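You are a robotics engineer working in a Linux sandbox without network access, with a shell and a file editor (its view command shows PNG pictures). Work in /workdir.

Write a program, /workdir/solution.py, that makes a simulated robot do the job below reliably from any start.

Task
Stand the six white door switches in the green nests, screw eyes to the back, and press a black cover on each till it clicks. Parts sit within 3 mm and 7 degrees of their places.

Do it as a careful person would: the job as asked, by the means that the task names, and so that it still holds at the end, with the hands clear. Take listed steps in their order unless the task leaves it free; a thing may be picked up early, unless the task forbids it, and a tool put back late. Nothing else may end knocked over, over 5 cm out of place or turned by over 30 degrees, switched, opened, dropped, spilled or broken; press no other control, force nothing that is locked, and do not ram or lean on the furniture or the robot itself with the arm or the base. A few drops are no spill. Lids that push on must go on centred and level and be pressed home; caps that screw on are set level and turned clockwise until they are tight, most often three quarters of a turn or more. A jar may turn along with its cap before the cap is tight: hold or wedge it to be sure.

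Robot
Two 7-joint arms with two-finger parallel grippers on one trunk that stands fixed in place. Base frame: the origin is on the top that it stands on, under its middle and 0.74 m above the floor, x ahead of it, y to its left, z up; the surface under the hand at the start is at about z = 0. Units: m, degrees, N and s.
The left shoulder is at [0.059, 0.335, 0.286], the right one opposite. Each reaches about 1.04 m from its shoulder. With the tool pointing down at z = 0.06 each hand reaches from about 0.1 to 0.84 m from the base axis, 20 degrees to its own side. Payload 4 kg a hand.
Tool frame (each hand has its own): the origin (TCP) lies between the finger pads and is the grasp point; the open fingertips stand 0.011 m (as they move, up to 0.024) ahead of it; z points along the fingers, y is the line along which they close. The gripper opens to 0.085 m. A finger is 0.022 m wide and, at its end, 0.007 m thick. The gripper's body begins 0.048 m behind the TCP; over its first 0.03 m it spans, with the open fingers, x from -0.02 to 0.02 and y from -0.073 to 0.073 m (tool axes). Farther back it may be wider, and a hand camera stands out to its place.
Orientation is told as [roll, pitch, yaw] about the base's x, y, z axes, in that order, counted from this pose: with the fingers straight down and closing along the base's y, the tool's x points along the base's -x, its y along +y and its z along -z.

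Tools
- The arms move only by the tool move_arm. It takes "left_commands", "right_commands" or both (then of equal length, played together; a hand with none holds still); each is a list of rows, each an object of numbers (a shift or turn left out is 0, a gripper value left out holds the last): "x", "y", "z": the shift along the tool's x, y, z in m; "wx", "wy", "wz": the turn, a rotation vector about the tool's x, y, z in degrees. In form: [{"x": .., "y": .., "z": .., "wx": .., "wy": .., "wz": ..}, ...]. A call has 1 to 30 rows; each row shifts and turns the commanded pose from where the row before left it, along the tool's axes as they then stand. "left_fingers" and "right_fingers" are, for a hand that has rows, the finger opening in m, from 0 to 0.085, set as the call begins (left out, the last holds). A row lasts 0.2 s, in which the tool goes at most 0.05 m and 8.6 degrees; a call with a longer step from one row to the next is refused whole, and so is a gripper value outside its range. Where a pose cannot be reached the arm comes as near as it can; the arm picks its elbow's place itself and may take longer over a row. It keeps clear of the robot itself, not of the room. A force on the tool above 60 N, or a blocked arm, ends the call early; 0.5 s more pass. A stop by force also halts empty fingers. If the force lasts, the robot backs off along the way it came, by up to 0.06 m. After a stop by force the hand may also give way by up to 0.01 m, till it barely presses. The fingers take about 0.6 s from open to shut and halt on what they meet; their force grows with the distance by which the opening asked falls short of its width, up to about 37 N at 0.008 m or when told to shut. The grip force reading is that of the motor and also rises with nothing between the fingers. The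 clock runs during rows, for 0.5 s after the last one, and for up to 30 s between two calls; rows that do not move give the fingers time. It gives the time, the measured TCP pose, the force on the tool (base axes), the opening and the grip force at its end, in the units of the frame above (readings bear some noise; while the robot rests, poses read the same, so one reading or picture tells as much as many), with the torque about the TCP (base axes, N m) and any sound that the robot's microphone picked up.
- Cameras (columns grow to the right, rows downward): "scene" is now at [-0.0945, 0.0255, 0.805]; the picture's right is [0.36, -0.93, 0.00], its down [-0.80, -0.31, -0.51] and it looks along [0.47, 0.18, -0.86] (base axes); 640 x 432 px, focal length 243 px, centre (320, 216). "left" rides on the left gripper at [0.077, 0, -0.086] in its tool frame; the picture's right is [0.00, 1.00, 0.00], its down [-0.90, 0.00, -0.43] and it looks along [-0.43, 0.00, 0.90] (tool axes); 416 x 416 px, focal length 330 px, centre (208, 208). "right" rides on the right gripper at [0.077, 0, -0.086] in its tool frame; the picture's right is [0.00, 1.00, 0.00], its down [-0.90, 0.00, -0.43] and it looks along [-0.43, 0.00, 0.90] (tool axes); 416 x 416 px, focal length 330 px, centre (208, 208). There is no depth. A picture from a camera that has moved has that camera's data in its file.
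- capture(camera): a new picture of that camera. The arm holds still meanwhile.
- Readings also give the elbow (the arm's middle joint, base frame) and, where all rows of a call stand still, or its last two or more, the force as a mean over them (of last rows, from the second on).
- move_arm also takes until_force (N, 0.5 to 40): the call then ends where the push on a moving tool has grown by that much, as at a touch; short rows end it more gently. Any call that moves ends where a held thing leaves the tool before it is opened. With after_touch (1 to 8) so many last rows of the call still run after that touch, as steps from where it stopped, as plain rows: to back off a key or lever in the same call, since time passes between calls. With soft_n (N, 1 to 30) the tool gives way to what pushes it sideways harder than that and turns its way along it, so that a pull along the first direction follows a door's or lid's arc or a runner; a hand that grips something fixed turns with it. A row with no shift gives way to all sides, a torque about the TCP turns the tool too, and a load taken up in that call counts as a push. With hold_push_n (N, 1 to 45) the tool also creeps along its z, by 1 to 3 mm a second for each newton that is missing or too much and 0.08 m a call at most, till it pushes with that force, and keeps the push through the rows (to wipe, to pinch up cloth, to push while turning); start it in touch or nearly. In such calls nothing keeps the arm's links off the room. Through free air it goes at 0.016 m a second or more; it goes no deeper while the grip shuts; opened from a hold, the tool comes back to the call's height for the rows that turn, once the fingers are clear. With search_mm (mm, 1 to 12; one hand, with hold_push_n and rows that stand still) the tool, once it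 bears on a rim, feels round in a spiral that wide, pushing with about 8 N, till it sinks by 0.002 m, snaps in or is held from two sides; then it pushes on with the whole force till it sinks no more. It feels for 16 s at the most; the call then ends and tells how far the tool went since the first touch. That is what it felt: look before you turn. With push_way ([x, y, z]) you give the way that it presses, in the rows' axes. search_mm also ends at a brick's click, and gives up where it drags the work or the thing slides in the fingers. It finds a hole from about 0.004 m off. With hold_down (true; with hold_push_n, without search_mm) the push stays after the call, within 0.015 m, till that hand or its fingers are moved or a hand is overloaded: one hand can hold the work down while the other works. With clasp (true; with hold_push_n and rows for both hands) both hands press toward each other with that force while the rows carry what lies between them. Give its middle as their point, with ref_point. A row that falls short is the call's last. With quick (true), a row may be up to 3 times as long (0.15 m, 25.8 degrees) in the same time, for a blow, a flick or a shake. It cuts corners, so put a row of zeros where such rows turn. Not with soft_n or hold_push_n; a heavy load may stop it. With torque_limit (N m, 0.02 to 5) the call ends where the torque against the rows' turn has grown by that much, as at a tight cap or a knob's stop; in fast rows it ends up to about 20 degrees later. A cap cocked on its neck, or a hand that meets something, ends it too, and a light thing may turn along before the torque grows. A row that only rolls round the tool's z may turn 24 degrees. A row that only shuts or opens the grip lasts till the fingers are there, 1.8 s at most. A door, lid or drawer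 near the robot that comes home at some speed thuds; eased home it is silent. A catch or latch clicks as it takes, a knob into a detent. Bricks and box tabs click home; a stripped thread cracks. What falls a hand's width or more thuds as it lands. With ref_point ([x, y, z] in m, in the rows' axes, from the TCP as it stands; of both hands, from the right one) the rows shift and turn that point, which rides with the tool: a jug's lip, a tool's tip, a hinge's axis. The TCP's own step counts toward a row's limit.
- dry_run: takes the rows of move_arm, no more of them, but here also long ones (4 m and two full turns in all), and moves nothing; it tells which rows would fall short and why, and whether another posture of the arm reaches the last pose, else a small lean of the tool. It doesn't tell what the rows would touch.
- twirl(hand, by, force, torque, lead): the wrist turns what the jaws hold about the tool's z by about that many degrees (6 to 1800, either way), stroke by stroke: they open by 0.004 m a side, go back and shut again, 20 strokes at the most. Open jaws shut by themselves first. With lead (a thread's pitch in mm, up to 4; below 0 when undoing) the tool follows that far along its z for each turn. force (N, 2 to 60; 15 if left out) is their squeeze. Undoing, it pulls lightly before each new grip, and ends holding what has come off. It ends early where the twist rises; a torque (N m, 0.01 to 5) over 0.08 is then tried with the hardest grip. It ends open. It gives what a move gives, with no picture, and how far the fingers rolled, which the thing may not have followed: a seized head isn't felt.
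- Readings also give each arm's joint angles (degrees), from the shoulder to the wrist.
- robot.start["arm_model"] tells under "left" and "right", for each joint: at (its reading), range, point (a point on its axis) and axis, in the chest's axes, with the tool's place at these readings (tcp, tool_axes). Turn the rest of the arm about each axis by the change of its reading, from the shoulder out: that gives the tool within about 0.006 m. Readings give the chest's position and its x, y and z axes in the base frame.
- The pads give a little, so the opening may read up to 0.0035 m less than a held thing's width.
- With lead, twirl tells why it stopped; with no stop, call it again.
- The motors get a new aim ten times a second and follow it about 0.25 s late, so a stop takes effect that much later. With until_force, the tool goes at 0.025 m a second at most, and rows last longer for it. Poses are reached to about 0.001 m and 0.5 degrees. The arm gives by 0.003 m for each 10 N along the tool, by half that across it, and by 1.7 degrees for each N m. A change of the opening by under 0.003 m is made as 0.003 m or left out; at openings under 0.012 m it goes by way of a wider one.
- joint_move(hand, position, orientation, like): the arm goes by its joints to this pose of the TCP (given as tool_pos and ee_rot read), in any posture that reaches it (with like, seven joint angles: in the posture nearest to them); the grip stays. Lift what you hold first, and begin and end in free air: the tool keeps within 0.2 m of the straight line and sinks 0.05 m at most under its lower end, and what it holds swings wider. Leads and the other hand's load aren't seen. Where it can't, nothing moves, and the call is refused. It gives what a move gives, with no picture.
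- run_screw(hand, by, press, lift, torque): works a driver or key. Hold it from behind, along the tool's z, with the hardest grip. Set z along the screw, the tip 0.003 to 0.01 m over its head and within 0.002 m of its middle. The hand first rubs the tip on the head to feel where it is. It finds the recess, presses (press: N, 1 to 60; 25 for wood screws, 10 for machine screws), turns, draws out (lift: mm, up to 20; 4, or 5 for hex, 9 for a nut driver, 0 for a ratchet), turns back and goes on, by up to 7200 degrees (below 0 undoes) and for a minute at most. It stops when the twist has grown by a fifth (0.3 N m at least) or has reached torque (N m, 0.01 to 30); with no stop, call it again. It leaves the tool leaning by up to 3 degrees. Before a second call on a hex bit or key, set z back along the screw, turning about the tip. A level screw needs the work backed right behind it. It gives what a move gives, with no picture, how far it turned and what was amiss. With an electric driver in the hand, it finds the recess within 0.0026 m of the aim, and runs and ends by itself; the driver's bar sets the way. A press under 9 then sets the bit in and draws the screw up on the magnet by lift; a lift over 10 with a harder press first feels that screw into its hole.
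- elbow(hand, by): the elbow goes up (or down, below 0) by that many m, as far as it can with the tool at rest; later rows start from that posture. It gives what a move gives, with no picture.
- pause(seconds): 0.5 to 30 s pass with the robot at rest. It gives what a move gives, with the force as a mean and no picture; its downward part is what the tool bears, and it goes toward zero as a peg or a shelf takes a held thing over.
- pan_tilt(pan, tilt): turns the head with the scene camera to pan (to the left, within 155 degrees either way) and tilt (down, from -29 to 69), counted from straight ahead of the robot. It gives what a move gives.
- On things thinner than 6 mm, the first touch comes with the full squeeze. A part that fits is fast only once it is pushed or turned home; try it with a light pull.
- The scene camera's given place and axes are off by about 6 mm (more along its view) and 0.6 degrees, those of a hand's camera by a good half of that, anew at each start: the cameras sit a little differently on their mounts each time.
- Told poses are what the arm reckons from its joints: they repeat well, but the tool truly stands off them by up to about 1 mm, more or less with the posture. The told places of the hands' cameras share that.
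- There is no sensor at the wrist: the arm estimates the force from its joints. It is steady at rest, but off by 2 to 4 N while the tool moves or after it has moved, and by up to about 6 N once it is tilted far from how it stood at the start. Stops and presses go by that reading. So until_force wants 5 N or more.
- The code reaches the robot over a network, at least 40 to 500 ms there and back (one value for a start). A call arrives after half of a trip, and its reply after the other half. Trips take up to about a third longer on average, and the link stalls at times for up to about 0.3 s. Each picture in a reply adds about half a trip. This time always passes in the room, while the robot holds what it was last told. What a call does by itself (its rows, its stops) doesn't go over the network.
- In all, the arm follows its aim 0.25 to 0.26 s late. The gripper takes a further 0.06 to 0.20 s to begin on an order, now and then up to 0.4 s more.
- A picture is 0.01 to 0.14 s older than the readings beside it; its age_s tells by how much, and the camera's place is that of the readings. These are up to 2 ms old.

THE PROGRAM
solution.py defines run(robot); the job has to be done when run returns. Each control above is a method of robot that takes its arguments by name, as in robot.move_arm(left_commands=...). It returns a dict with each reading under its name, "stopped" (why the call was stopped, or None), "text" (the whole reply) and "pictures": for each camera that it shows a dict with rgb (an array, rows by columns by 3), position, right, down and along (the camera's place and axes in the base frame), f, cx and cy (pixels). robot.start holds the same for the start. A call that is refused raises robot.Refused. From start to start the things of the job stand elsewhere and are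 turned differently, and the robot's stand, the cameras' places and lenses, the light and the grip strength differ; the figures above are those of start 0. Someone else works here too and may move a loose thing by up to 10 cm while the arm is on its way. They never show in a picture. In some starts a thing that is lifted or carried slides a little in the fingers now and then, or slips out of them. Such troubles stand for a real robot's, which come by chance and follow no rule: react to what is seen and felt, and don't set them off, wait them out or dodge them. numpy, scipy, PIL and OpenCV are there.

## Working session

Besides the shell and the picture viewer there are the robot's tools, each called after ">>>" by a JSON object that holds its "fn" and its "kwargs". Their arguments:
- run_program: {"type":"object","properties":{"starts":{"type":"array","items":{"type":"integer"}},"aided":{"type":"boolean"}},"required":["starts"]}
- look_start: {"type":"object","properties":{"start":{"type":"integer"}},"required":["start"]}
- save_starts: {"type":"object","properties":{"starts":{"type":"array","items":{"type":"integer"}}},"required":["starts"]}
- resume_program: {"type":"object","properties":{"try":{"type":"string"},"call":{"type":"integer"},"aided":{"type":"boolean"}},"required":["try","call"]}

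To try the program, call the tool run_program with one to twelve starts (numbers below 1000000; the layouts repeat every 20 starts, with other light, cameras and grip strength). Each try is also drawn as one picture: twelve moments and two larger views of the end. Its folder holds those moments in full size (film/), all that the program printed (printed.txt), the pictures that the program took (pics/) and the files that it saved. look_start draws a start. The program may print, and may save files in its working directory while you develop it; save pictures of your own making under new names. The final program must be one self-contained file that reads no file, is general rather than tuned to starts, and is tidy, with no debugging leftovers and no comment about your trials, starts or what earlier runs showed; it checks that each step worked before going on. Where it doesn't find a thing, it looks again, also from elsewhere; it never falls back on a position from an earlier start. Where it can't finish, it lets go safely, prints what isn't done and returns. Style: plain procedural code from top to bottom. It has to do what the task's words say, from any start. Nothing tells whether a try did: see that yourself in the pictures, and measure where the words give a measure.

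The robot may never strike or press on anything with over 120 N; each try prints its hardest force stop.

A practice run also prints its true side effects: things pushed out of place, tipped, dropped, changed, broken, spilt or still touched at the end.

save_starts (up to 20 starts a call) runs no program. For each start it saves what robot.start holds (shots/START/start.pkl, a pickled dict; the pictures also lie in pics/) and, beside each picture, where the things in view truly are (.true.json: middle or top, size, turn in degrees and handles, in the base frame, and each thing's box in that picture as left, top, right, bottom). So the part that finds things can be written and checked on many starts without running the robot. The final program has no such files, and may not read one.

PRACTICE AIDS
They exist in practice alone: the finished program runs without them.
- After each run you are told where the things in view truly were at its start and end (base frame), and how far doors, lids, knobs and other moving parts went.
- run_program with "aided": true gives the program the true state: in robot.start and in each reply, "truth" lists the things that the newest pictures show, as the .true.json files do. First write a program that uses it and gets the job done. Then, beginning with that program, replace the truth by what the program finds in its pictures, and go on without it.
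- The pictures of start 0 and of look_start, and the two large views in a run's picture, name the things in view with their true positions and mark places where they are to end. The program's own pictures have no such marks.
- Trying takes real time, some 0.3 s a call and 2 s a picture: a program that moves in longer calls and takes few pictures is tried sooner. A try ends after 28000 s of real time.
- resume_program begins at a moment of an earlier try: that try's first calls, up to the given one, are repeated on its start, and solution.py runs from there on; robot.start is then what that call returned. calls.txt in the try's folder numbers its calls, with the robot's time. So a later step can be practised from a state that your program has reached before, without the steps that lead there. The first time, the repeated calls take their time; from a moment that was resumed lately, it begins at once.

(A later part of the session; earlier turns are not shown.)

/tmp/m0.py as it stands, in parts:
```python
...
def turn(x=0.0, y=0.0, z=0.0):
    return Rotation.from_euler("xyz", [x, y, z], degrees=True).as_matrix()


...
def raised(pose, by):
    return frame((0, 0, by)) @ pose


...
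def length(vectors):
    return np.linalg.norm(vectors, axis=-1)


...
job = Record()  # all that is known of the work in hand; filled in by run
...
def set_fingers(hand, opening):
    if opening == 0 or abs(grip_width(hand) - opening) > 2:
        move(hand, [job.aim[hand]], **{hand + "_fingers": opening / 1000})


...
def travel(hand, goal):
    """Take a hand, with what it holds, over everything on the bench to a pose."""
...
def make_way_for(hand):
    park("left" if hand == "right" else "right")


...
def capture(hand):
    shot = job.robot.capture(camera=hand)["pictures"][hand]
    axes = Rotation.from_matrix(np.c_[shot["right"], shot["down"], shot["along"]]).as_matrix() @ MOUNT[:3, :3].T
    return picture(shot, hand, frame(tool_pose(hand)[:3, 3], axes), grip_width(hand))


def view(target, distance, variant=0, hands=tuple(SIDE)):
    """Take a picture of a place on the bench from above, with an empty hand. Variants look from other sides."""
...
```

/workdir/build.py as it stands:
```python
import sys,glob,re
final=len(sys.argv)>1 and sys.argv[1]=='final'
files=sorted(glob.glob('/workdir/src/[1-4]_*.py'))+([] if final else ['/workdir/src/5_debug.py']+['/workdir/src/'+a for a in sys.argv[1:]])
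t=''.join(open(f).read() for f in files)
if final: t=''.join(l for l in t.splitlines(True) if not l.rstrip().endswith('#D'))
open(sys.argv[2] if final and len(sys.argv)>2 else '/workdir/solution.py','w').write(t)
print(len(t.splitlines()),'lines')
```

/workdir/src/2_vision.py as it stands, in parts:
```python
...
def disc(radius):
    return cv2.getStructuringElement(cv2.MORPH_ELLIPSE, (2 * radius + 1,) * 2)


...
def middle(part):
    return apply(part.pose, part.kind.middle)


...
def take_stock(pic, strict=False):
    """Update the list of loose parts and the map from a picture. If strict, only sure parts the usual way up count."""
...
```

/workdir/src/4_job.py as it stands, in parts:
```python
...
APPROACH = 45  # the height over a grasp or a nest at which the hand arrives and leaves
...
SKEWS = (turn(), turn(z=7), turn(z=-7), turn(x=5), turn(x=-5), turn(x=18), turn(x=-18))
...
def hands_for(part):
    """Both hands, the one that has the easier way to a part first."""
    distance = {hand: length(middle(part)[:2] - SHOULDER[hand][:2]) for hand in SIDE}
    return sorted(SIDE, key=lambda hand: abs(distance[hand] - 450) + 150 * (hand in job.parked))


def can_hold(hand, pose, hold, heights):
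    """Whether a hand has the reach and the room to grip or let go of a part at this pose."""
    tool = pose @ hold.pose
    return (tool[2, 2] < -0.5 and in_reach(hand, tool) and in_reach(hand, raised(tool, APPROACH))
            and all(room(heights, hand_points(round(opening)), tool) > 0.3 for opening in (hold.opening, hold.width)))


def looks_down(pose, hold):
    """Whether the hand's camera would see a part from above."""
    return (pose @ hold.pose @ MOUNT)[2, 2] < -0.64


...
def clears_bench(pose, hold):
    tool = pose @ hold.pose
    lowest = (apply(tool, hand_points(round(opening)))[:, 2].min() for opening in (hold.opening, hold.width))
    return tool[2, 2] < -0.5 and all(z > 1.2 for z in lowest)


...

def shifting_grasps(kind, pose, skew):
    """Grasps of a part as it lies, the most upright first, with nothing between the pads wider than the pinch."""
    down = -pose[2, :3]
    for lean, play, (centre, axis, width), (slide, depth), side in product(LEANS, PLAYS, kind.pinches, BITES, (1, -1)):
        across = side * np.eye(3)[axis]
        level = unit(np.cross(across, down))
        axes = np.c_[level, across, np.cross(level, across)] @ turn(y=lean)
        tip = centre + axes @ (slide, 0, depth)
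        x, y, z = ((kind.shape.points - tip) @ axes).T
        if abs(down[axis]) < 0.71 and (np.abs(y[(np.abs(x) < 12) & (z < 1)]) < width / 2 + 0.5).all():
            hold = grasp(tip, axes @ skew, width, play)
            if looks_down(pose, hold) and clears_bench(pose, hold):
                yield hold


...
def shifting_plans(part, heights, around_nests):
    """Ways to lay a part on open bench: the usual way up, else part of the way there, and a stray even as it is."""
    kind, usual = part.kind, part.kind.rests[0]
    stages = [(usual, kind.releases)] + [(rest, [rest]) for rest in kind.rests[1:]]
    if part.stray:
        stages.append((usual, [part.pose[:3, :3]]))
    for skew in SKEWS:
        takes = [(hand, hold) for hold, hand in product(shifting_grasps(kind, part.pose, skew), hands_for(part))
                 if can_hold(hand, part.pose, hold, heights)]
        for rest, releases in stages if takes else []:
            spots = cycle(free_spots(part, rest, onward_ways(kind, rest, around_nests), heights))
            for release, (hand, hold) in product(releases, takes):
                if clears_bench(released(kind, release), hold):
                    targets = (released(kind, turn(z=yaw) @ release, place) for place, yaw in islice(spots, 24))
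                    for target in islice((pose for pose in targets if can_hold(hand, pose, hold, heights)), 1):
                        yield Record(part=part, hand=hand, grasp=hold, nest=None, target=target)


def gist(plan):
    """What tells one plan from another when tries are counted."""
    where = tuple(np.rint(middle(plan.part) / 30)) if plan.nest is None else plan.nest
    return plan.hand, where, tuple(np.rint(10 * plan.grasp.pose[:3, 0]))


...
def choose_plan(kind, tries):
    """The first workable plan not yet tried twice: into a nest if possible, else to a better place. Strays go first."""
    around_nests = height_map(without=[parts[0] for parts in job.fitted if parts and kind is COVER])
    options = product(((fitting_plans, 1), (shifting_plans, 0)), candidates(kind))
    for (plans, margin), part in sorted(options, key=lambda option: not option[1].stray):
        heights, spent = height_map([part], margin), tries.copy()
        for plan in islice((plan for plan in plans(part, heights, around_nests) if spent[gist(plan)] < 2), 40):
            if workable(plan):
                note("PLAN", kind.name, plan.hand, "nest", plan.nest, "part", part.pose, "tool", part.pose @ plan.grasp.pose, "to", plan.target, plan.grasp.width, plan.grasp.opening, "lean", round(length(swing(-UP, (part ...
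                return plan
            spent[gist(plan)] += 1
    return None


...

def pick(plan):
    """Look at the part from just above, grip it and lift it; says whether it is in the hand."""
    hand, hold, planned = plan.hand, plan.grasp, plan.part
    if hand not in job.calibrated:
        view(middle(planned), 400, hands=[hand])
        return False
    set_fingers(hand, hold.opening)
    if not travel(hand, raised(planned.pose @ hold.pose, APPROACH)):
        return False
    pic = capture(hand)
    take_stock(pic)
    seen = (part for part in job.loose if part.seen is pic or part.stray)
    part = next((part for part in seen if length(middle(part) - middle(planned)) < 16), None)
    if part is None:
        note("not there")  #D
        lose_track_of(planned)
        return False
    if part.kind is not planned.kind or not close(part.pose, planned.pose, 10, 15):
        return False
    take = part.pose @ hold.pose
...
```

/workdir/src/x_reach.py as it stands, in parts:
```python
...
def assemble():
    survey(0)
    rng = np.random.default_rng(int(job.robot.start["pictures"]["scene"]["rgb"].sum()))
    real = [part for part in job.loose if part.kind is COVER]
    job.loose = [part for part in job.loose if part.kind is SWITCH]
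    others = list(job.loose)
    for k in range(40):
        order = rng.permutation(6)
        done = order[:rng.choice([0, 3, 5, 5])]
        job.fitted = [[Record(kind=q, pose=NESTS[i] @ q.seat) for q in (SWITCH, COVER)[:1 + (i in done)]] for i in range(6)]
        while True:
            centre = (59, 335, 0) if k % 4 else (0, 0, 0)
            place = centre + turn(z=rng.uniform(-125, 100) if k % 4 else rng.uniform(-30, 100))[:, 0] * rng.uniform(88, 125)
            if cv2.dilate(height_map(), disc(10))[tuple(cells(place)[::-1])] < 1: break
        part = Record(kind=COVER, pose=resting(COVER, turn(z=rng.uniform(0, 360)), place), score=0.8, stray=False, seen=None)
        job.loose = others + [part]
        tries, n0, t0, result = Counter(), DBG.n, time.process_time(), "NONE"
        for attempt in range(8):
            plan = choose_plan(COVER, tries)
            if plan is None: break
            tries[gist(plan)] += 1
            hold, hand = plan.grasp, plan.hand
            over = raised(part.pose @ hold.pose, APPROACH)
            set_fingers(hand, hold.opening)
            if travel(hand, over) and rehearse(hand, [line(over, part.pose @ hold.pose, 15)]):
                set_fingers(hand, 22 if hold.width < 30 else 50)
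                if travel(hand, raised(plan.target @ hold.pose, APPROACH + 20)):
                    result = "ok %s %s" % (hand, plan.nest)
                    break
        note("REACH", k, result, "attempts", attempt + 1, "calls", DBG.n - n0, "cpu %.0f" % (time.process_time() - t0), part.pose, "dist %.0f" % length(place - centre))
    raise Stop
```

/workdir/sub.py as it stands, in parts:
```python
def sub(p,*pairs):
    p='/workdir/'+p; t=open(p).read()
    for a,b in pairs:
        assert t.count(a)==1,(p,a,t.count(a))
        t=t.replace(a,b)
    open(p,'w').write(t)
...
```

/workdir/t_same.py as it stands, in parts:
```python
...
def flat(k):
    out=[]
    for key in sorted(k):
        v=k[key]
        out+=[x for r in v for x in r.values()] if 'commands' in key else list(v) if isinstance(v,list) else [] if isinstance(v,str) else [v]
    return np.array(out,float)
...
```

```bash
cd /workdir; export OMP_NUM_THREADS=1; python3 - <<'E'
from sub import *
sub('src/4_job.py',
('def shifting_grasps(kind, pose, skew):','def shifting_grasps(kind, pose, skew, overhead=True):'),
('if looks_down(pose, hold) and clears_bench(pose, hold):','if looks_down(pose, hold) == overhead and clears_bench(pose, hold):'),
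('''    for skew in SKEWS:
        takes = [(hand, hold) for hold, hand in product(shifting_grasps(kind, part.pose, skew), hands_for(part))
                 if can_hold(hand, part.pose, hold, heights)]
''','''    for overhead, skew in product((True, False), SKEWS):
        takes = product(shifting_grasps(kind, part.pose, skew, overhead), hands_for(part))
        takes = [(hand, hold) for hold, hand in takes if can_hold(hand, part.pose, hold, heights)]
'''),
('if spent[gist(plan)] < 2), 40):','if spent[gist(plan)] < 2), 60):'),
('''def pick(plan):
    """Look at the part from just above, grip it and lift it; says whether it is in the hand."""
    hand, hold, planned = plan.hand, plan.grasp, plan.part
    if hand not in job.calibrated:
        view(middle(planned), 400, hands=[hand])
        return False
    set_fingers(hand, hold.opening)
    if not travel(hand, raised(planned.pose @ hold.pose, APPROACH)):
        return False
    pic = capture(hand)
    take_stock(pic)
''','''def approach(plan):
    """Bring the open hand over a part; gives a picture of it from there, or from before if the camera then lies too flat."""
    hand, hold, part = plan.hand, plan.grasp, plan.part
    if hand not in job.calibrated:
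        view(middle(part), 400, hands=[hand])
    overhead = looks_down(part.pose, hold)
    earlier = None if overhead else view(middle(part), 280) or view(middle(part), 400)
    make_way_for(hand)
    set_fingers(hand, hold.opening)
    if hand in job.calibrated and travel(hand, raised(part.pose @ hold.pose, APPROACH)):
        return capture(hand) if overhead else earlier
    return None


def pick(plan):
    """Take a last look at the part, grip it and lift it; says whether it is in the hand."""
    hand, hold, planned = plan.hand, plan.grasp, plan.part
    pic = approach(plan)
    if pic is None:
        return False
    take_stock(pic)
'''))
sub('src/4_job.py',('''"""Bring the open hand over a part; gives a picture of it from there, or from before if the camera then lies too flat."""''',
'''"""Bring the open hand over a part; gives a picture of it, taken beforehand if the camera would lie too flat."""'''))
sub('src/x_reach.py',('''            centre = (59, 335, 0) if k % 4 else (0, 0, 0)
            place = centre + turn(z=rng.uniform(-125, 100) if k % 4 else rng.uniform(-30, 100))[:, 0] * rng.uniform(88, 125)
            if cv2''','''            centre = (59, 335, 0)
            place = centre + turn(z=rng.uniform(-115, 90))[:, 0] * rng.uniform(88, 112) if k % 2 else np.array([rng.uniform(-10, 560), rng.uniform(-100, 520), 0])
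            if length(place - centre) > 88 and length(place) > 105 and cv2'''),
('disc(10))','disc(14))'),('range(40)','range(60)'),
('''            set_fingers(hand, hold.opening)
            if travel(hand, over) and''','''            if approach(plan) and'''),
('"ok %s %s" % (hand, plan.nest)','"ok %s %s %s" % (hand, plan.nest, "" if looks_down(part.pose, hold) else "BLIND")'))
E
python3 build.py x_reach.py
```

```text
1610 lines
```

>>> {"fn": "run_program", "kwargs": {"starts": [205,210], "aided": true}}

```text
start 205: the program ran to its end; ended at 1154 s after 642 calls; force stops 0; side effects: none; picture: runs/023_start205/film.png
truly, at the start (base frame, m): white door switch middle [0.242, -0.011, 0.008], turned 13.0 degrees; white door switch middle [0.242, -0.076, 0.008], turned 1.0 degrees; white door switch middle [0.322, -0.013, 0.008], turned -20.0 degrees; white door switch middle [0.322, -0.076, 0.008], turned -4.0 degrees; white door switch middle [0.402, -0.013, 0.008], turned -20.0 degrees; white door switch middle [0.402, -0.076, 0.008], turned 7.0 degrees; black switch cover middle [0.286, 0.333, 0.008], turned 71.0 degrees; black switch cover middle [0.163, 0.014, 0.008], turned 44.0 degrees; black switch cover middle [0.203, 0.424, 0.008], turned 133.0 degrees; black switch cover middle [0.152, 0.34, 0.008], turned -144.0 degrees; black switch cover middle [0.15, 0.09, 0.008], turned -92.0 degrees; black switch cover middle [0.394, 0.336, 0.008], turned 123.0 degrees; fifth switch plunger middle [0.405, -0.014, 0.031], slid to 0.0 (shut 0.0, open 0.008); third switch plunger middle [0.325, -0.014, 0.031], slid to 0.0 (shut 0.0, open 0.008); sixth switch plunger middle [0.406, -0.075, 0.031], slid to 0.0 (shut 0.0, open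 0.008); fourth switch plunger middle [0.326, -0.076, 0.031], slid to 0.0 (shut 0.0, open 0.008)
truly, at the end (base frame, m): white door switch middle [0.242, -0.011, 0.008], turned 13.0 degrees; white door switch middle [0.242, -0.076, 0.008], turned 1.0 degrees; white door switch middle [0.322, -0.013, 0.008], turned -20.0 degrees; white door switch middle [0.322, -0.076, 0.008], turned -4.0 degrees; white door switch middle [0.402, -0.013, 0.008], turned -20.0 degrees; white door switch middle [0.402, -0.076, 0.008], turned 7.0 degrees; black switch cover middle [0.286, 0.333, 0.008], turned 71.0 degrees; black switch cover middle [0.163, 0.014, 0.008], turned 44.0 degrees; black switch cover middle [0.203, 0.424, 0.008], turned 133.0 degrees; black switch cover middle [0.152, 0.34, 0.008], turned -144.0 degrees; black switch cover middle [0.15, 0.09, 0.008], turned -92.0 degrees; black switch cover middle [0.394, 0.336, 0.008], turned 123.0 degrees; second cover tip middle [0.153, 0.005, 0.018], slid to 0.0 (shut 0.0, open 0.004); leaflet middle [0.467, 0.76, 0.133], turned -90.0 degrees; leaflet middle [0.571, 0.16, 0.133], turned -88.0 degrees; grey returnable box middle [0.214, 0.754, 0.02], turned -90.0 degrees
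truly, parts that move: fifth switch plunger slides from 0 (shut) to 8 (open) mm: 0 at the start, 0 to 0 on the way, 0 at the end; third switch plunger slides from 0 (shut) to 8 (open) mm: 0 at the start, 0 to 0 on the way, 0 at the end; sixth switch plunger slides from 0 (shut) to 8 (open) mm: 0 at the start, 0 to 0 on the way, 0 at the end; fourth switch plunger slides from 0 (shut) to 8 (open) mm: 0 at the start, 0 to 0 on the way, 0 at the end; sixth cover tip slides from 0 (shut) to 4 (open) mm: 0 at the start, 0 to 0 on the way, 0 at the end; first cover tip slides from 0 (shut) to 4 (open) mm: 0 at the start, 0 to 0 on the way, 0 at the end; fifth cover tip slides from 0 (shut) to 4 (open) mm: 0 at the start, 0 to 0 on the way, 0 at the end; second cover tip slides from 0 (shut) to 4 (open) mm: 0 at the start, 0 to 0 on the way, 0 at the end
stopped early

start 210: the program ran to its end; ended at 1339 s after 678 calls; force stops 0; side effects: none; picture: runs/023_start210/film.png
truly, at the start (base frame, m): white door switch middle [0.192, -0.061, 0.008], turned 13.0 degrees; white door switch middle [0.192, -0.126, 0.008], turned 1.0 degrees; white door switch middle [0.272, -0.063, 0.008], turned -20.0 degrees; white door switch middle [0.272, -0.126, 0.008], turned -4.0 degrees; white door switch middle [0.352, -0.063, 0.008], turned -20.0 degrees; white door switch middle [0.352, -0.126, 0.008], turned 7.0 degrees; black switch cover middle [0.014, 0.16, 0.008], turned -26.0 degrees; black switch cover middle [0.152, 0.179, 0.008], turned -99.0 degrees; black switch cover middle [0.273, 0.303, 0.008], turned 5.0 degrees; black switch cover middle [0.422, 0.335, 0.008], turned -94.0 degrees; black switch cover middle [0.238, 0.225, 0.008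], turned 115.0 degrees; black switch cover middle [0.106, 0.08, 0.008], turned -55.0 degrees; fifth switch plunger middle [0.355, -0.064, 0.031], slid to 0.0 (shut 0.0, open 0.008); leaflet middle [0.54, 0.068, 0.133], turned -100.0 degrees; leaflet middle [0.417, 0.71, 0.133], turned -90.0 degrees; sixth switch plunger middle [0.356, -0.125, 0.031], slid to 0.0 (shut 0.0, open 0.008)
truly, at the end (base frame, m): white door switch middle [0.192, -0.061, 0.008], turned 13.0 degrees; white door switch middle [0.192, -0.126, 0.008], turned 1.0 degrees; white door switch middle [0.272, -0.063, 0.008], turned -20.0 degrees; white door switch middle [0.272, -0.126, 0.008], turned -4.0 degrees; white door switch middle [0.352, -0.063, 0.008], turned -20.0 degrees; white door switch middle [0.352, -0.126, 0.008], turned 7.0 degrees; black switch cover middle [0.014, 0.16, 0.008], turned -26.0 degrees; black switch cover middle [0.152, 0.179, 0.008], turned -99.0 degrees; black switch cover middle [0.273, 0.303, 0.008], turned 5.0 degrees; black switch cover middle [0.422, 0.335, 0.008], turned -94.0 degrees; black switch cover middle [0.23, 0.265, 0.008], turned 115.0 degrees; black switch cover middle [0.106, 0.08, 0.008], turned -55.0 degrees; sixth cover tip middle [0.098, 0.092, 0.018], slid to 0.0 (shut 0.0, open 0.004); leaflet middle [0.417, 0.711, 0.133], turned -90.0 degrees; leaflet middle [0.54, 0.068, 0.133], turned -100.0 degrees; grey returnable box middle [0.164, 0.704, 0.02], turned -90.0 degrees
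truly, parts that move: fifth switch plunger slides from 0 (shut) to 8 (open) mm: 0 at the start, 0 to 0 on the way, 0 at the end; sixth switch plunger slides from 0 (shut) to 8 (open) mm: 0 at the start, 0 to 0 on the way, 0 at the end; fourth cover tip slides from 0 (shut) to 4 (open) mm: 0 at the start, 0 to 0 on the way, 0 at the end; third cover tip slides from 0 (shut) to 4 (open) mm: 0 at the start, 0 to 0 on the way, 0 at the end; second cover tip slides from 0 (shut) to 4 (open) mm: 0 at the start, 0 to 0 on the way, 0 at the end; fifth cover tip slides from 0 (shut) to 4 (open) mm: 0 at the start, 0 to 0 on the way, 0 at the end; sixth cover tip slides from 0 (shut) to 4 (open) mm: 0 at the start, 0 to 0 on the way, 0 at the end; first cover tip slides from 0 (shut) to 4 (open) mm: 0 at the start, 0 to 0 on the way, 0 at the end
stopped early
```

```bash
cd /workdir && ls && cat t_reach.sh && bash t_reach.sh 023_start205 023_start210 2>&1 | tail -60
```

```text
build.py
geo.py
hm.py
lg.sh
lib0.py
pics
q.py
rp.py
runs
sf2.py
sf3.py
sf4.py
sf5.py
sf6.py
shapefit.py
shapes.py
sheet.py
shots
shw.py
solution.py
src
src_008
src_009
src_014
src_017
src_018
start0
sub.py
t1.py
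t_aim.py
t_cal.py
t_drops.py
t_ds.py
t_ev.py
t_hand.py
t_hand2.py
t_hand3.py
t_ih.py
t_ih_dump.py
t_j.py
t_near.py
t_nest.py
t_nest2.py
t_plan.py
t_pre.py
t_pre2.py
t_press.py
t_press2.py
t_probe.py
t_reach.sh
t_rec.py
t_same.py
t_sp.py
t_sp2.py
t_state.py
t_stats.py
t_stock.py
t_stray.py
t_stray2.py
t_sur.py
t_sur1.py
t_under.py
t_x.py
tri.py
v
zoom.py
for d in "$@"; do grep REACH runs/$d/log.txt | sed -E 's/^.*REACH //; s/ 0\.0\|0\.0 0\.0//; s/\.[0-9]([ >])/\1/g; s/attempts/a/; s/calls/c/' > /tmp/r.txt; echo "$d: $(grep -c ' ok ' /tmp/r.txt) ok of $(wc -l < /tmp/r.txt); direct $(grep -cE ' ok \w+ [0-9]' /tmp/r.txt)"; awk '/NONE/ || !/ a 1 / || / c [0-9][0-9] / && !/ c 1[0-4] /' /tmp/r.txt; grep "dry run" runs/$d/log.txt | sed -E 's/.*dry run (\w+).*\(row [0-9]+: ([^;]*);.*/\1 \2/' | sort | uniq -c; done
023_start205: 55 ok of 60; direct 26
0 ok right 0  a 1 c 20 cpu 3 <179 221 139> dist 168
6 NONE a 1 c 0 cpu 5 <560 411 18> dist 505
19 NONE a 1 c 0 cpu 5 <73 437 76> dist 102
20 ok left None  a 1 c 16 cpu 3 <17 506 94> dist 175
44 ok left None  a 1 c 15 cpu 3 <45 508 106> dist 172
51 NONE a 1 c 0 cpu 4 <65 440 -79> dist 108
55 NONE a 1 c 0 cpu 5 <140 377 -97> dist 93
56 NONE a 1 c 0 cpu 4 <53 518 -59> dist 185
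023_start210: 59 ok of 60; direct 38
0 ok right 0  a 1 c 19 cpu 3 <406 214 -29> dist 366
15 ok right 0  a 1 c 15 cpu 1 <168 322 142> dist 111
21 ok left None BLIND a 1 c 16 cpu 4 <147 373 98> dist 96
55 NONE a 1 c 0 cpu 4 <77 428 -14> dist 95
59 ok right None  a 1 c 16 cpu 7 <18 233 46> dist 111
```

```bash
cd /workdir && cat build.py && wc -l src/*.py && cat src/4_job.py
```

```text
import sys,glob,re
final=len(sys.argv)>1 and sys.argv[1]=='final'
files=sorted(glob.glob('/workdir/src/[1-4]_*.py'))+([] if final else ['/workdir/src/5_debug.py']+['/workdir/src/'+a for a in sys.argv[1:]])
t=''.join(open(f).read() for f in files)
if final: t=''.join(l for l in t.splitlines(True) if not l.rstrip().endswith('#D'))
open(sys.argv[2] if final and len(sys.argv)>2 else '/workdir/solution.py','w').write(t)
print(len(t.splitlines()),'lines')
  280 src/1_shapes.py
  539 src/2_vision.py
  219 src/3_moves.py
  460 src/4_job.py
   79 src/5_debug.py
   18 src/x_aim.py
   30 src/x_collect.py
   27 src/x_drop.py
   12 src/x_flip.py
   27 src/x_perch.py
   27 src/x_probe.py
   33 src/x_reach.py
 1751 total
# ---------------------------------------------------------------- the job

SURVEY = [(120, 520), (380, 430), (410, 150), (130, 170), (160, -110), (410, -110)]  # views that span the bench
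APPROACH = 45  # the height over a grasp or a nest at which the hand arrives and leaves

# Choices for gripping a part that lies awkwardly, the best first: how far the tool leans along the pinched faces,
# how far aside and how deep the fingertips take them, and how far the pads stand off square to them.
LEANS = (0, 15, -15, 30, -30, 42, -42, 50, -50, 58, -58)
BITES = ((0, 6), (7, 6), (-7, 6), (0, 2.5), (7, 3.5), (-7, 3.5), (9.5, 2), (-9.5, 2))
SKEWS = (turn(), turn(z=7), turn(z=-7), turn(x=5), turn(x=-5), turn(x=18), turn(x=-18))


def survey(variant=0):
    """Look over the bench for the fixture and the parts. Once all are found, whatever else is there is clutter."""
    pics = [pic for pic in (view(spot, 440, variant) for spot in SURVEY) if pic]
    if job.fixture is None:
        find_fixture(pics)
    if job.fixture is not None:
        for pic in pics:
            take_stock(pic, strict=variant == 0)
        note("SURVEY", [(part.kind.name, round(part.score, 2)) for part in job.loose])  #D
        if not job.clutter.any() and all_found(SWITCH) and all_found(COVER):
            job.clutter = grown(~job.free & (sum(from_above(pic, pic.evidence > 0) for pic in pics) > 0.5), 2)


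def all_found(kind):
    parts = sum(job.fitted, [part for part in job.loose if part.score > SURE])
    return sum(part.kind is kind for part in parts) >= len(NESTS)


def view_near_fixture(place, distance, variant):
    pic = view(place, distance, variant)
    if pic:
        refit_fixture(pic)
    return pic


def seek_stray(kind, place):
    """Look for a part that lies on the fixture or leans on something: each likely patch from three sides."""
    overview = view_near_fixture(place, 330, 0)
    if overview is None:
        return
    weigh_pixels(overview, kind)
    for spot in sorted((spot for spot, _ in patches(overview, 20)), key=lambda spot: length(spot - place))[:4]:
        pics = [pic for pic in (view_near_fixture(spot, 250, variant) for variant in (0, 1, 1)) if pic]
        part = find_stray(pics, kind, spot) if len(pics) > 1 else None
        note("  STRAY", spot.round(), part and (round(part.score, 2), part.detail, part.pose))  #D
        if part and part.score > FAINT:
            part.score = 1.0
            accept(part)
        if all_found(kind):
            break


def look_around(kind, place):
    """Look round a place, from farther off and from other sides, until all parts of a kind are accounted for."""
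    for variant, distance in ((0, 280), (1, 440), (1, 280)):
        pic = view(place, distance, variant)
        if pic:
            take_stock(pic)
            if all_found(kind):
                return
    seek_stray(kind, place)


def inspect():
    """Check the list of what is in the nests against a picture. A cover counts only if it was heard to click."""
    pic = view(job.fixture[:3, 3], 260)
    if pic and refit_fixture(pic):
        for nest, parts in enumerate(job.fitted):
            level = nest_level(pic, nest)
            if level is not None and level < len(parts):
                note("NEST LOST", nest, level)  #D
                del parts[level:]
            elif level == SWITCH.level and not parts:
                parts.extend(filter(None, [find_in_nest(pic, SWITCH, nest)]))
                note("ADOPTED", nest, len(parts))  #D


def open_nests(kind):
    return [nest for nest, parts in enumerate(job.fitted) if len(parts) == kind.level - 1]


def candidates(kind):
    """The surest loose parts nearest to the fixture, as many as are needed; the farthest to the left come first."""
    parts = [part for part in job.loose if part.kind is kind]
    parts.sort(key=lambda part: length(middle(part) - job.fixture[:3, 3]) + 1000 * max(0, SURE - part.score))
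    return sorted(parts[:len(open_nests(kind))], key=lambda part: -length(middle(part) - SHOULDER["right"]))


def hands_for(part):
    """Both hands, the one that has the easier way to a part first."""
    distance = {hand: length(middle(part)[:2] - SHOULDER[hand][:2]) for hand in SIDE}
    return sorted(SIDE, key=lambda hand: abs(distance[hand] - 450) + 150 * (hand in job.parked))


def can_hold(hand, pose, hold, heights):
    """Whether a hand has the reach and the room to grip or let go of a part at this pose."""
    tool = pose @ hold.pose
    return (tool[2, 2] < -0.5 and in_reach(hand, tool) and in_reach(hand, raised(tool, APPROACH))
            and all(room(heights, hand_points(round(opening)), tool) > 0.3 for opening in (hold.opening, hold.width)))


def looks_down(pose, hold):
    """Whether the hand's camera would see a part from above."""
    return (pose @ hold.pose @ MOUNT)[2, 2] < -0.64


def nests_for(kind, hand, hold, heights):
    return [nest for nest in open_nests(kind) if can_hold(hand, seat_pose(kind, nest), hold, heights)]


def fitting_plans(part, heights, around_nests):
    """Ways to take a part straight into a nest."""
    for hold, hand in product(part.kind.fitting, hands_for(part)):
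        if looks_down(part.pose, hold) and can_hold(hand, part.pose, hold, heights):
            for nest in nests_for(part.kind, hand, hold, around_nests)[:3]:
                yield Record(part=part, hand=hand, grasp=hold, nest=nest, target=seat_pose(part.kind, nest))


def clears_bench(pose, hold):
    tool = pose @ hold.pose
    lowest = (apply(tool, hand_points(round(opening)))[:, 2].min() for opening in (hold.opening, hold.width))
    return tool[2, 2] < -0.5 and all(z > 1.2 for z in lowest)


def released(kind, axes, place=(0, 0)):
    return raised(resting(kind, axes, place), 2)


def shifting_grasps(kind, pose, skew, overhead=True):
    """Grasps of a part as it lies, the most upright first, with nothing between the pads wider than the pinch."""
    down = -pose[2, :3]
    for lean, play, (centre, axis, width), (slide, depth), side in product(LEANS, PLAYS, kind.pinches, BITES, (1, -1)):
        across = side * np.eye(3)[axis]
        level = unit(np.cross(across, down))
        axes = np.c_[level, across, np.cross(level, across)] @ turn(y=lean)
        tip = centre + axes @ (slide, 0, depth)
        x, y, z = ((kind.shape.points - tip) @ axes).T
        if abs(down[axis]) < 0.71 and (np.abs(y[(np.abs(x) < 12) & (z < 1)]) < width / 2 + 0.5).all():
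            hold = grasp(tip, axes @ skew, width, play)
            if looks_down(pose, hold) == overhead and clears_bench(pose, hold):
                yield hold


def onward_ways(kind, rest, around_nests):
    """Hands and grasps with which a part that lies this way up can go on: into a nest, or to the usual way up."""
    if rest is kind.rests[0]:
        return [way for way in product(SIDE, kind.fitting[:2]) if nests_for(kind, *way, around_nests)]
    grasps = (hold for hold in shifting_grasps(kind, resting(kind, rest, (0, 0)), turn())
              if any(clears_bench(released(kind, release), hold) for release in kind.releases))
    return list(product(SIDE, islice(grasps, 2)))


def free_spots(part, rest, ways, heights):
    """Places and turns on open bench, near the fixture first, at which a part can be taken in one of the ways."""
    clear = cv2.dilate(heights, disc(22)) < 1
    places = [apply(job.fixture, (x, y, 0)) for x, y in sorted(product(span(240, 30), span(330, 30)), key=length)]
    places = [place for place in places if clear[tuple(cells(place)[::-1])] and length(place - middle(part)) > 40]
    for place, yaw in product(places[:80:2], range(0, 360, 45)):
        if any(can_hold(hand, resting(part.kind, turn(z=yaw) @ rest, place), hold, heights) for hand, hold in ways):
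            yield place, yaw


def shifting_plans(part, heights, around_nests):
    """Ways to lay a part on open bench: the usual way up, else part of the way there, and a stray even as it is."""
    kind, usual = part.kind, part.kind.rests[0]
    stages = [(usual, kind.releases)] + [(rest, [rest]) for rest in kind.rests[1:]]
    if part.stray:
        stages.append((usual, [part.pose[:3, :3]]))
    for overhead, skew in product((True, False), SKEWS):
        takes = product(shifting_grasps(kind, part.pose, skew, overhead), hands_for(part))
        takes = [(hand, hold) for hold, hand in takes if can_hold(hand, part.pose, hold, heights)]
        for rest, releases in stages if takes else []:
            spots = cycle(free_spots(part, rest, onward_ways(kind, rest, around_nests), heights))
            for release, (hand, hold) in product(releases, takes):
                if clears_bench(released(kind, release), hold):
                    targets = (released(kind, turn(z=yaw) @ release, place) for place, yaw in islice(spots, 24))
                    for target in islice((pose for pose in targets if can_hold(hand, pose, hold, heights)), 1):
                        yield Record(part=part, hand=hand, grasp=hold, nest=None, target=target)


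def gist(plan):
    """What tells one plan from another when tries are counted."""
    where = tuple(np.rint(middle(plan.part) / 30)) if plan.nest is None else plan.nest
    return plan.hand, where, tuple(np.rint(10 * plan.grasp.pose[:3, 0]))


def workable(plan):
    """Whether the whole way of a plan is clear and in reach."""
    hand, hold, heights = plan.hand, plan.grasp, height_map([plan.part])
    take, put = plan.part.pose @ hold.pose, plan.target @ hold.pose
    over, load = raised(take, APPROACH), carried_points(hold.width + 2, plan.part.kind, inv(hold.pose))
    fetch = next(routes(hand, job.aim[hand], over, carried_points(hold.opening + 2), heights), None)
    bring = fetch and next(routes(hand, over, raised(put, APPROACH), load, heights), None)
    if not bring:
        return False
    make_way_for(hand)
    return rehearse(hand, fetch + [[take], [over]] + bring + [[put]])


def choose_plan(kind, tries):
    """The first workable plan not yet tried twice: into a nest if possible, else to a better place. Strays go first."""
    around_nests = height_map(without=[parts[0] for parts in job.fitted if parts and kind is COVER])
    options = product(((fitting_plans, 1), (shifting_plans, 0)), candidates(kind))
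    for (plans, margin), part in sorted(options, key=lambda option: not option[1].stray):
        heights, spent = height_map([part], margin), tries.copy()
        for plan in islice((plan for plan in plans(part, heights, around_nests) if spent[gist(plan)] < 2), 60):
            if workable(plan):
                note("PLAN", kind.name, plan.hand, "nest", plan.nest, "part", part.pose, "tool", part.pose @ plan.grasp.pose, "to", plan.target, plan.grasp.width, plan.grasp.opening, "lean", round(length(swing(-UP, (part.pose @ plan.grasp.pose)[:3, 2]))), round(length(swing(-UP, (plan.target @ plan.grasp.pose)[:3, 2]))))  #D
                return plan
            spent[gist(plan)] += 1
    return None


def lose_track_of(part):
    job.loose = except_for(job.loose, [part])
    look_around(part.kind, middle(part))


def holding(hand):
    return job.held is not None and grip_width(hand) > 4


def approach(plan):
    """Bring the open hand over a part; gives a picture of it, taken beforehand if the camera would lie too flat."""
    hand, hold, part = plan.hand, plan.grasp, plan.part
    if hand not in job.calibrated:
        view(middle(part), 400, hands=[hand])
    overhead = looks_down(part.pose, hold)
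    earlier = None if overhead else view(middle(part), 280) or view(middle(part), 400)
    make_way_for(hand)
    set_fingers(hand, hold.opening)
    if hand in job.calibrated and travel(hand, raised(part.pose @ hold.pose, APPROACH)):
        return capture(hand) if overhead else earlier
    return None


def pick(plan):
    """Take a last look at the part, grip it and lift it; says whether it is in the hand."""
    hand, hold, planned = plan.hand, plan.grasp, plan.part
    pic = approach(plan)
    if pic is None:
        return False
    take_stock(pic)
    seen = (part for part in job.loose if part.seen is pic or part.stray)
    part = next((part for part in seen if length(middle(part) - middle(planned)) < 16), None)
    if part is None:
        note("not there")  #D
        lose_track_of(planned)
        return False
    if part.kind is not planned.kind or not close(part.pose, planned.pose, 10, 15):
        return False
    take = part.pose @ hold.pose
    if room(height_map([part], margin=0), hand_points(hold.opening), take) < -1:
        return False
    if go_straight(hand, take @ frame((0, 0, -22))) and feel_to(hand, take):
        set_fingers(hand, 0)
        note("  grip", round(grip_width(hand), 1), job.reading[hand + "_grasp_force"], "err", (tool_pose(hand) - take)[:3, 3].round(1))  #D
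        if abs(grip_width(hand) - hold.width) < 3:
            job.loose = except_for(job.loose, [part])
            pose = inv(tool_pose(hand)) @ part.pose
            job.held = Record(kind=part.kind, hand=hand, grasp=hold, pose=inv(hold.pose), origin=part.pose)
            job.held.pose[[0, 2], 3] = pose[[0, 2], 3]
            go_straight(hand, raised(take, APPROACH))
            return True
        set_fingers(hand, hold.opening)
    note("GRASP FAILED")  #D
    go_straight(hand, job.aim[hand] @ frame((0, 0, -APPROACH)))
    lose_track_of(part)
    return False


def let_go(hand):
    """Open the fingers and lift the hand clear."""
    set_fingers(hand, max(job.held.grasp.opening, round(grip_width(hand))))
    job.held = None
    go_straight(hand, raised(job.aim[hand], APPROACH))


def line_up(plan):
    """Bring the held part over its nest, going by a picture of both; gives the tool's pose with the part home."""
    hand, kind = plan.hand, job.held.kind
    for _ in range(4):
        if not holding(hand):
            break
        pic = capture(hand)
        held = find_in_hand(pic)
        if held is None or not refit_fixture(pic):
            break
        put = seat_pose(kind, plan.nest) @ inv(held)
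        over = raised(put, kind.hover)
        nearly = raised(over, max(0, job.aim[hand][2, 3] - over[2, 3] - 3))
        if not (in_reach(hand, put) and go_straight(hand, nearly) and feel_to(hand, over)):
            break
        if close(pic.tool, over, 3.5, 2):
            return put
    return None


def height_over(hand, pose):
    return tool_pose(hand)[2, 3] - pose[2, 3]


def work_in(hand, force):
    """Feel round for the place where the held part sinks in, and there push it down with this force."""
    down = [float(-value) for value in job.aim[hand][2, :3]]
    move(hand, [job.aim[hand]] * 5, hold_push_n=force, search_mm=3, push_way=down)
    note("  work in", job.reading["t"], str(job.reading["stopped"])[28:60].replace(" ", "_"), job.heard)  #D
    job.aim[hand] = tool_pose(hand)


def insert_switch(hand, put):
    """Lower the switch into its pocket; says whether it reached the bottom."""
    feel_to(hand, raised(put, -2), stride=4)
    note("  insert", (tool_pose(hand) - put)[:3, 3].round(1), job.reading[hand + "_contact_force"])  #D
    if 3 < height_over(hand, put) < 18:
        work_in(hand, 10)
        note("  inserted", (tool_pose(hand) - put)[:3, 3].round(1), job.reading[hand + "_contact_force"])  #D
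    return height_over(hand, put) < 3


def press_cover(hand, put):
    """Set the cover on its switch, work it in if it stands high, and press ever harder; says whether it snapped on."""
    job.heard = ""
    feel_to(hand, raised(put, 1), stride=4)
    note("  touch", (tool_pose(hand) - put)[:3, 3].round(1), job.reading[hand + "_contact_force"], job.reading["t"], job.heard)  #D
    if 2.2 < height_over(hand, put) < 9:
        work_in(hand, 30)
    start = job.aim[hand]
    for depth in range(5, 30, 3):
        if "snap" in job.heard or height_over(hand, put) > 4 or job.reading[hand + "_contact_force"][2] > 34:
            break
        move(hand, line(job.aim[hand], raised(start, -depth), 1.5))
        note("  press", depth, (tool_pose(hand) - put)[:3, 3].round(1), job.reading[hand + "_contact_force"], job.heard)  #D
    note("  pressed", (tool_pose(hand) - put)[:3, 3].round(1), job.reading[hand + "_contact_force"], job.heard)  #D
    move(hand, line(job.aim[hand], raised(start, height_over(hand, start)), 5))
    return "snap" in job.heard


def fit(plan):
    """Bring the held part into its nest, in up to three tries; says whether it is home."""
    hand, kind = plan.hand, job.held.kind
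    put = plan.target @ inv(job.held.pose)
    if not travel(hand, raised(put, APPROACH)):
        return False
    feel_to(hand, raised(put, kind.hover + 2))
    for _ in range(3):
        put = line_up(plan)
        if put is None:
            break
        if (insert_switch if kind is SWITCH else press_cover)(hand, put):
            return True
        go_straight(hand, raised(job.aim[hand], kind.hover - height_over(hand, put)))
    go_straight(hand, raised(job.aim[hand], APPROACH - kind.hover))
    return False


def lay_down(hand, pose):
    """Lower the held part onto the bench at this pose and let go; says whether it got there."""
    put = pose @ job.held.grasp.pose
    if not (holding(hand) and travel(hand, raised(put, APPROACH))):
        return False
    feel_to(hand, raised(put, -2), stride=4)
    let_go(hand)
    return True


def put_away(hand, pose):
    """Get rid of the held part: lay it at this pose on the bench, or else set it down on what is below the hand."""
    if not lay_down(hand, pose):
        note("LOST", holding(hand), tool_pose(hand))  #D
        if holding(hand):
            feel_to(hand, raised(job.aim[hand], -job.aim[hand][2, 3]))
        let_go(hand)


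def deliver(plan):
    """Carry the held part to its target, or else back to where it lay, and see where it has ended."""
    hand, kind, nest = plan.hand, job.held.kind, plan.nest
    if nest is not None and fit(plan):
        let_go(hand)
        pic = capture(hand)
        refit_fixture(pic)
        part = find_in_nest(pic, kind, nest)
        job.fitted[nest].append(part or Record(kind=kind, pose=NESTS[nest] @ kind.seat))
        if part is None:
            note("NOT SEATED")  #D
            inspect()
        return
    arrived = nest is None and lay_down(hand, plan.target)
    if not arrived:
        note("DELIVERY FAILED")  #D
        put_away(hand, plan.part.pose)
    place = tool_pose(hand)[:3, 3]
    if not arrived:
        inspect()
    look_around(kind, place)


def fit_all(kind):
    """Fit parts of one kind until no nest is open for them, or nothing more can be done."""
    searches, tries = 0, Counter()
    for _ in range(30):
        if not open_nests(kind):
            break
        for hand in SIDE:
            if job.reading[hand + "_joint angles"][5] < -15:
                unfold_wrist(hand)
        plan = choose_plan(kind, tries)
        if plan:
            tries[gist(plan)] += 1
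            if pick(plan):
                deliver(plan)
        elif searches < 2:
            note("NO PLAN", [part.pose for part in candidates(kind)])  #D
            searches, tries = searches + 1, Counter()
            survey(searches)
            for place in [job.fixture[:3, 3]] + [middle(part) for part in candidates(kind)]:
                look_around(kind, place)
        else:
            break


def assemble():
    """Find the fixture, fit the switches and then the covers, and check them; what is amiss gets a second round."""
    for variant in range(3):
        if job.fixture is None:
            survey(variant)
    if job.fixture is None:
        print("The fixture with the green nests was not found.")
        return
    for _ in range(2):
        fit_all(SWITCH)
        fit_all(COVER)
        inspect()
        if all(len(parts) == COVER.level for parts in job.fitted):
            break


def run(robot):
    robot = debug_begin(robot)  #D
    vars(job).update(robot=robot, reading=robot.start, heard="", parked=set(), calibrated=set(), held=None, loose=[],
                     fixture=None, fitted=[[] for _ in NESTS], mount=dict.fromkeys(SIDE, MOUNT),
                     free=np.zeros(MAP_SIZE, bool), clutter=np.zeros(MAP_SIZE, bool))
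    job.aim = {hand: tool_pose(hand) for hand in SIDE}
    try:
        assemble()
    except robot.Refused as refusal:
        print("The robot refused a call:", refusal)
        if job.held:
            put_away(job.held.hand, job.held.origin)
    for hand in SIDE:
        park(hand)
    for kind in (SWITCH, COVER):
        missing = sum(len(parts) < kind.level for parts in job.fitted)
        if missing:
            print(f"Not done: the {kind.name} is not fitted in {missing} of the six nests.")
        else:
            print(f"Every nest has its {kind.name}.")
```

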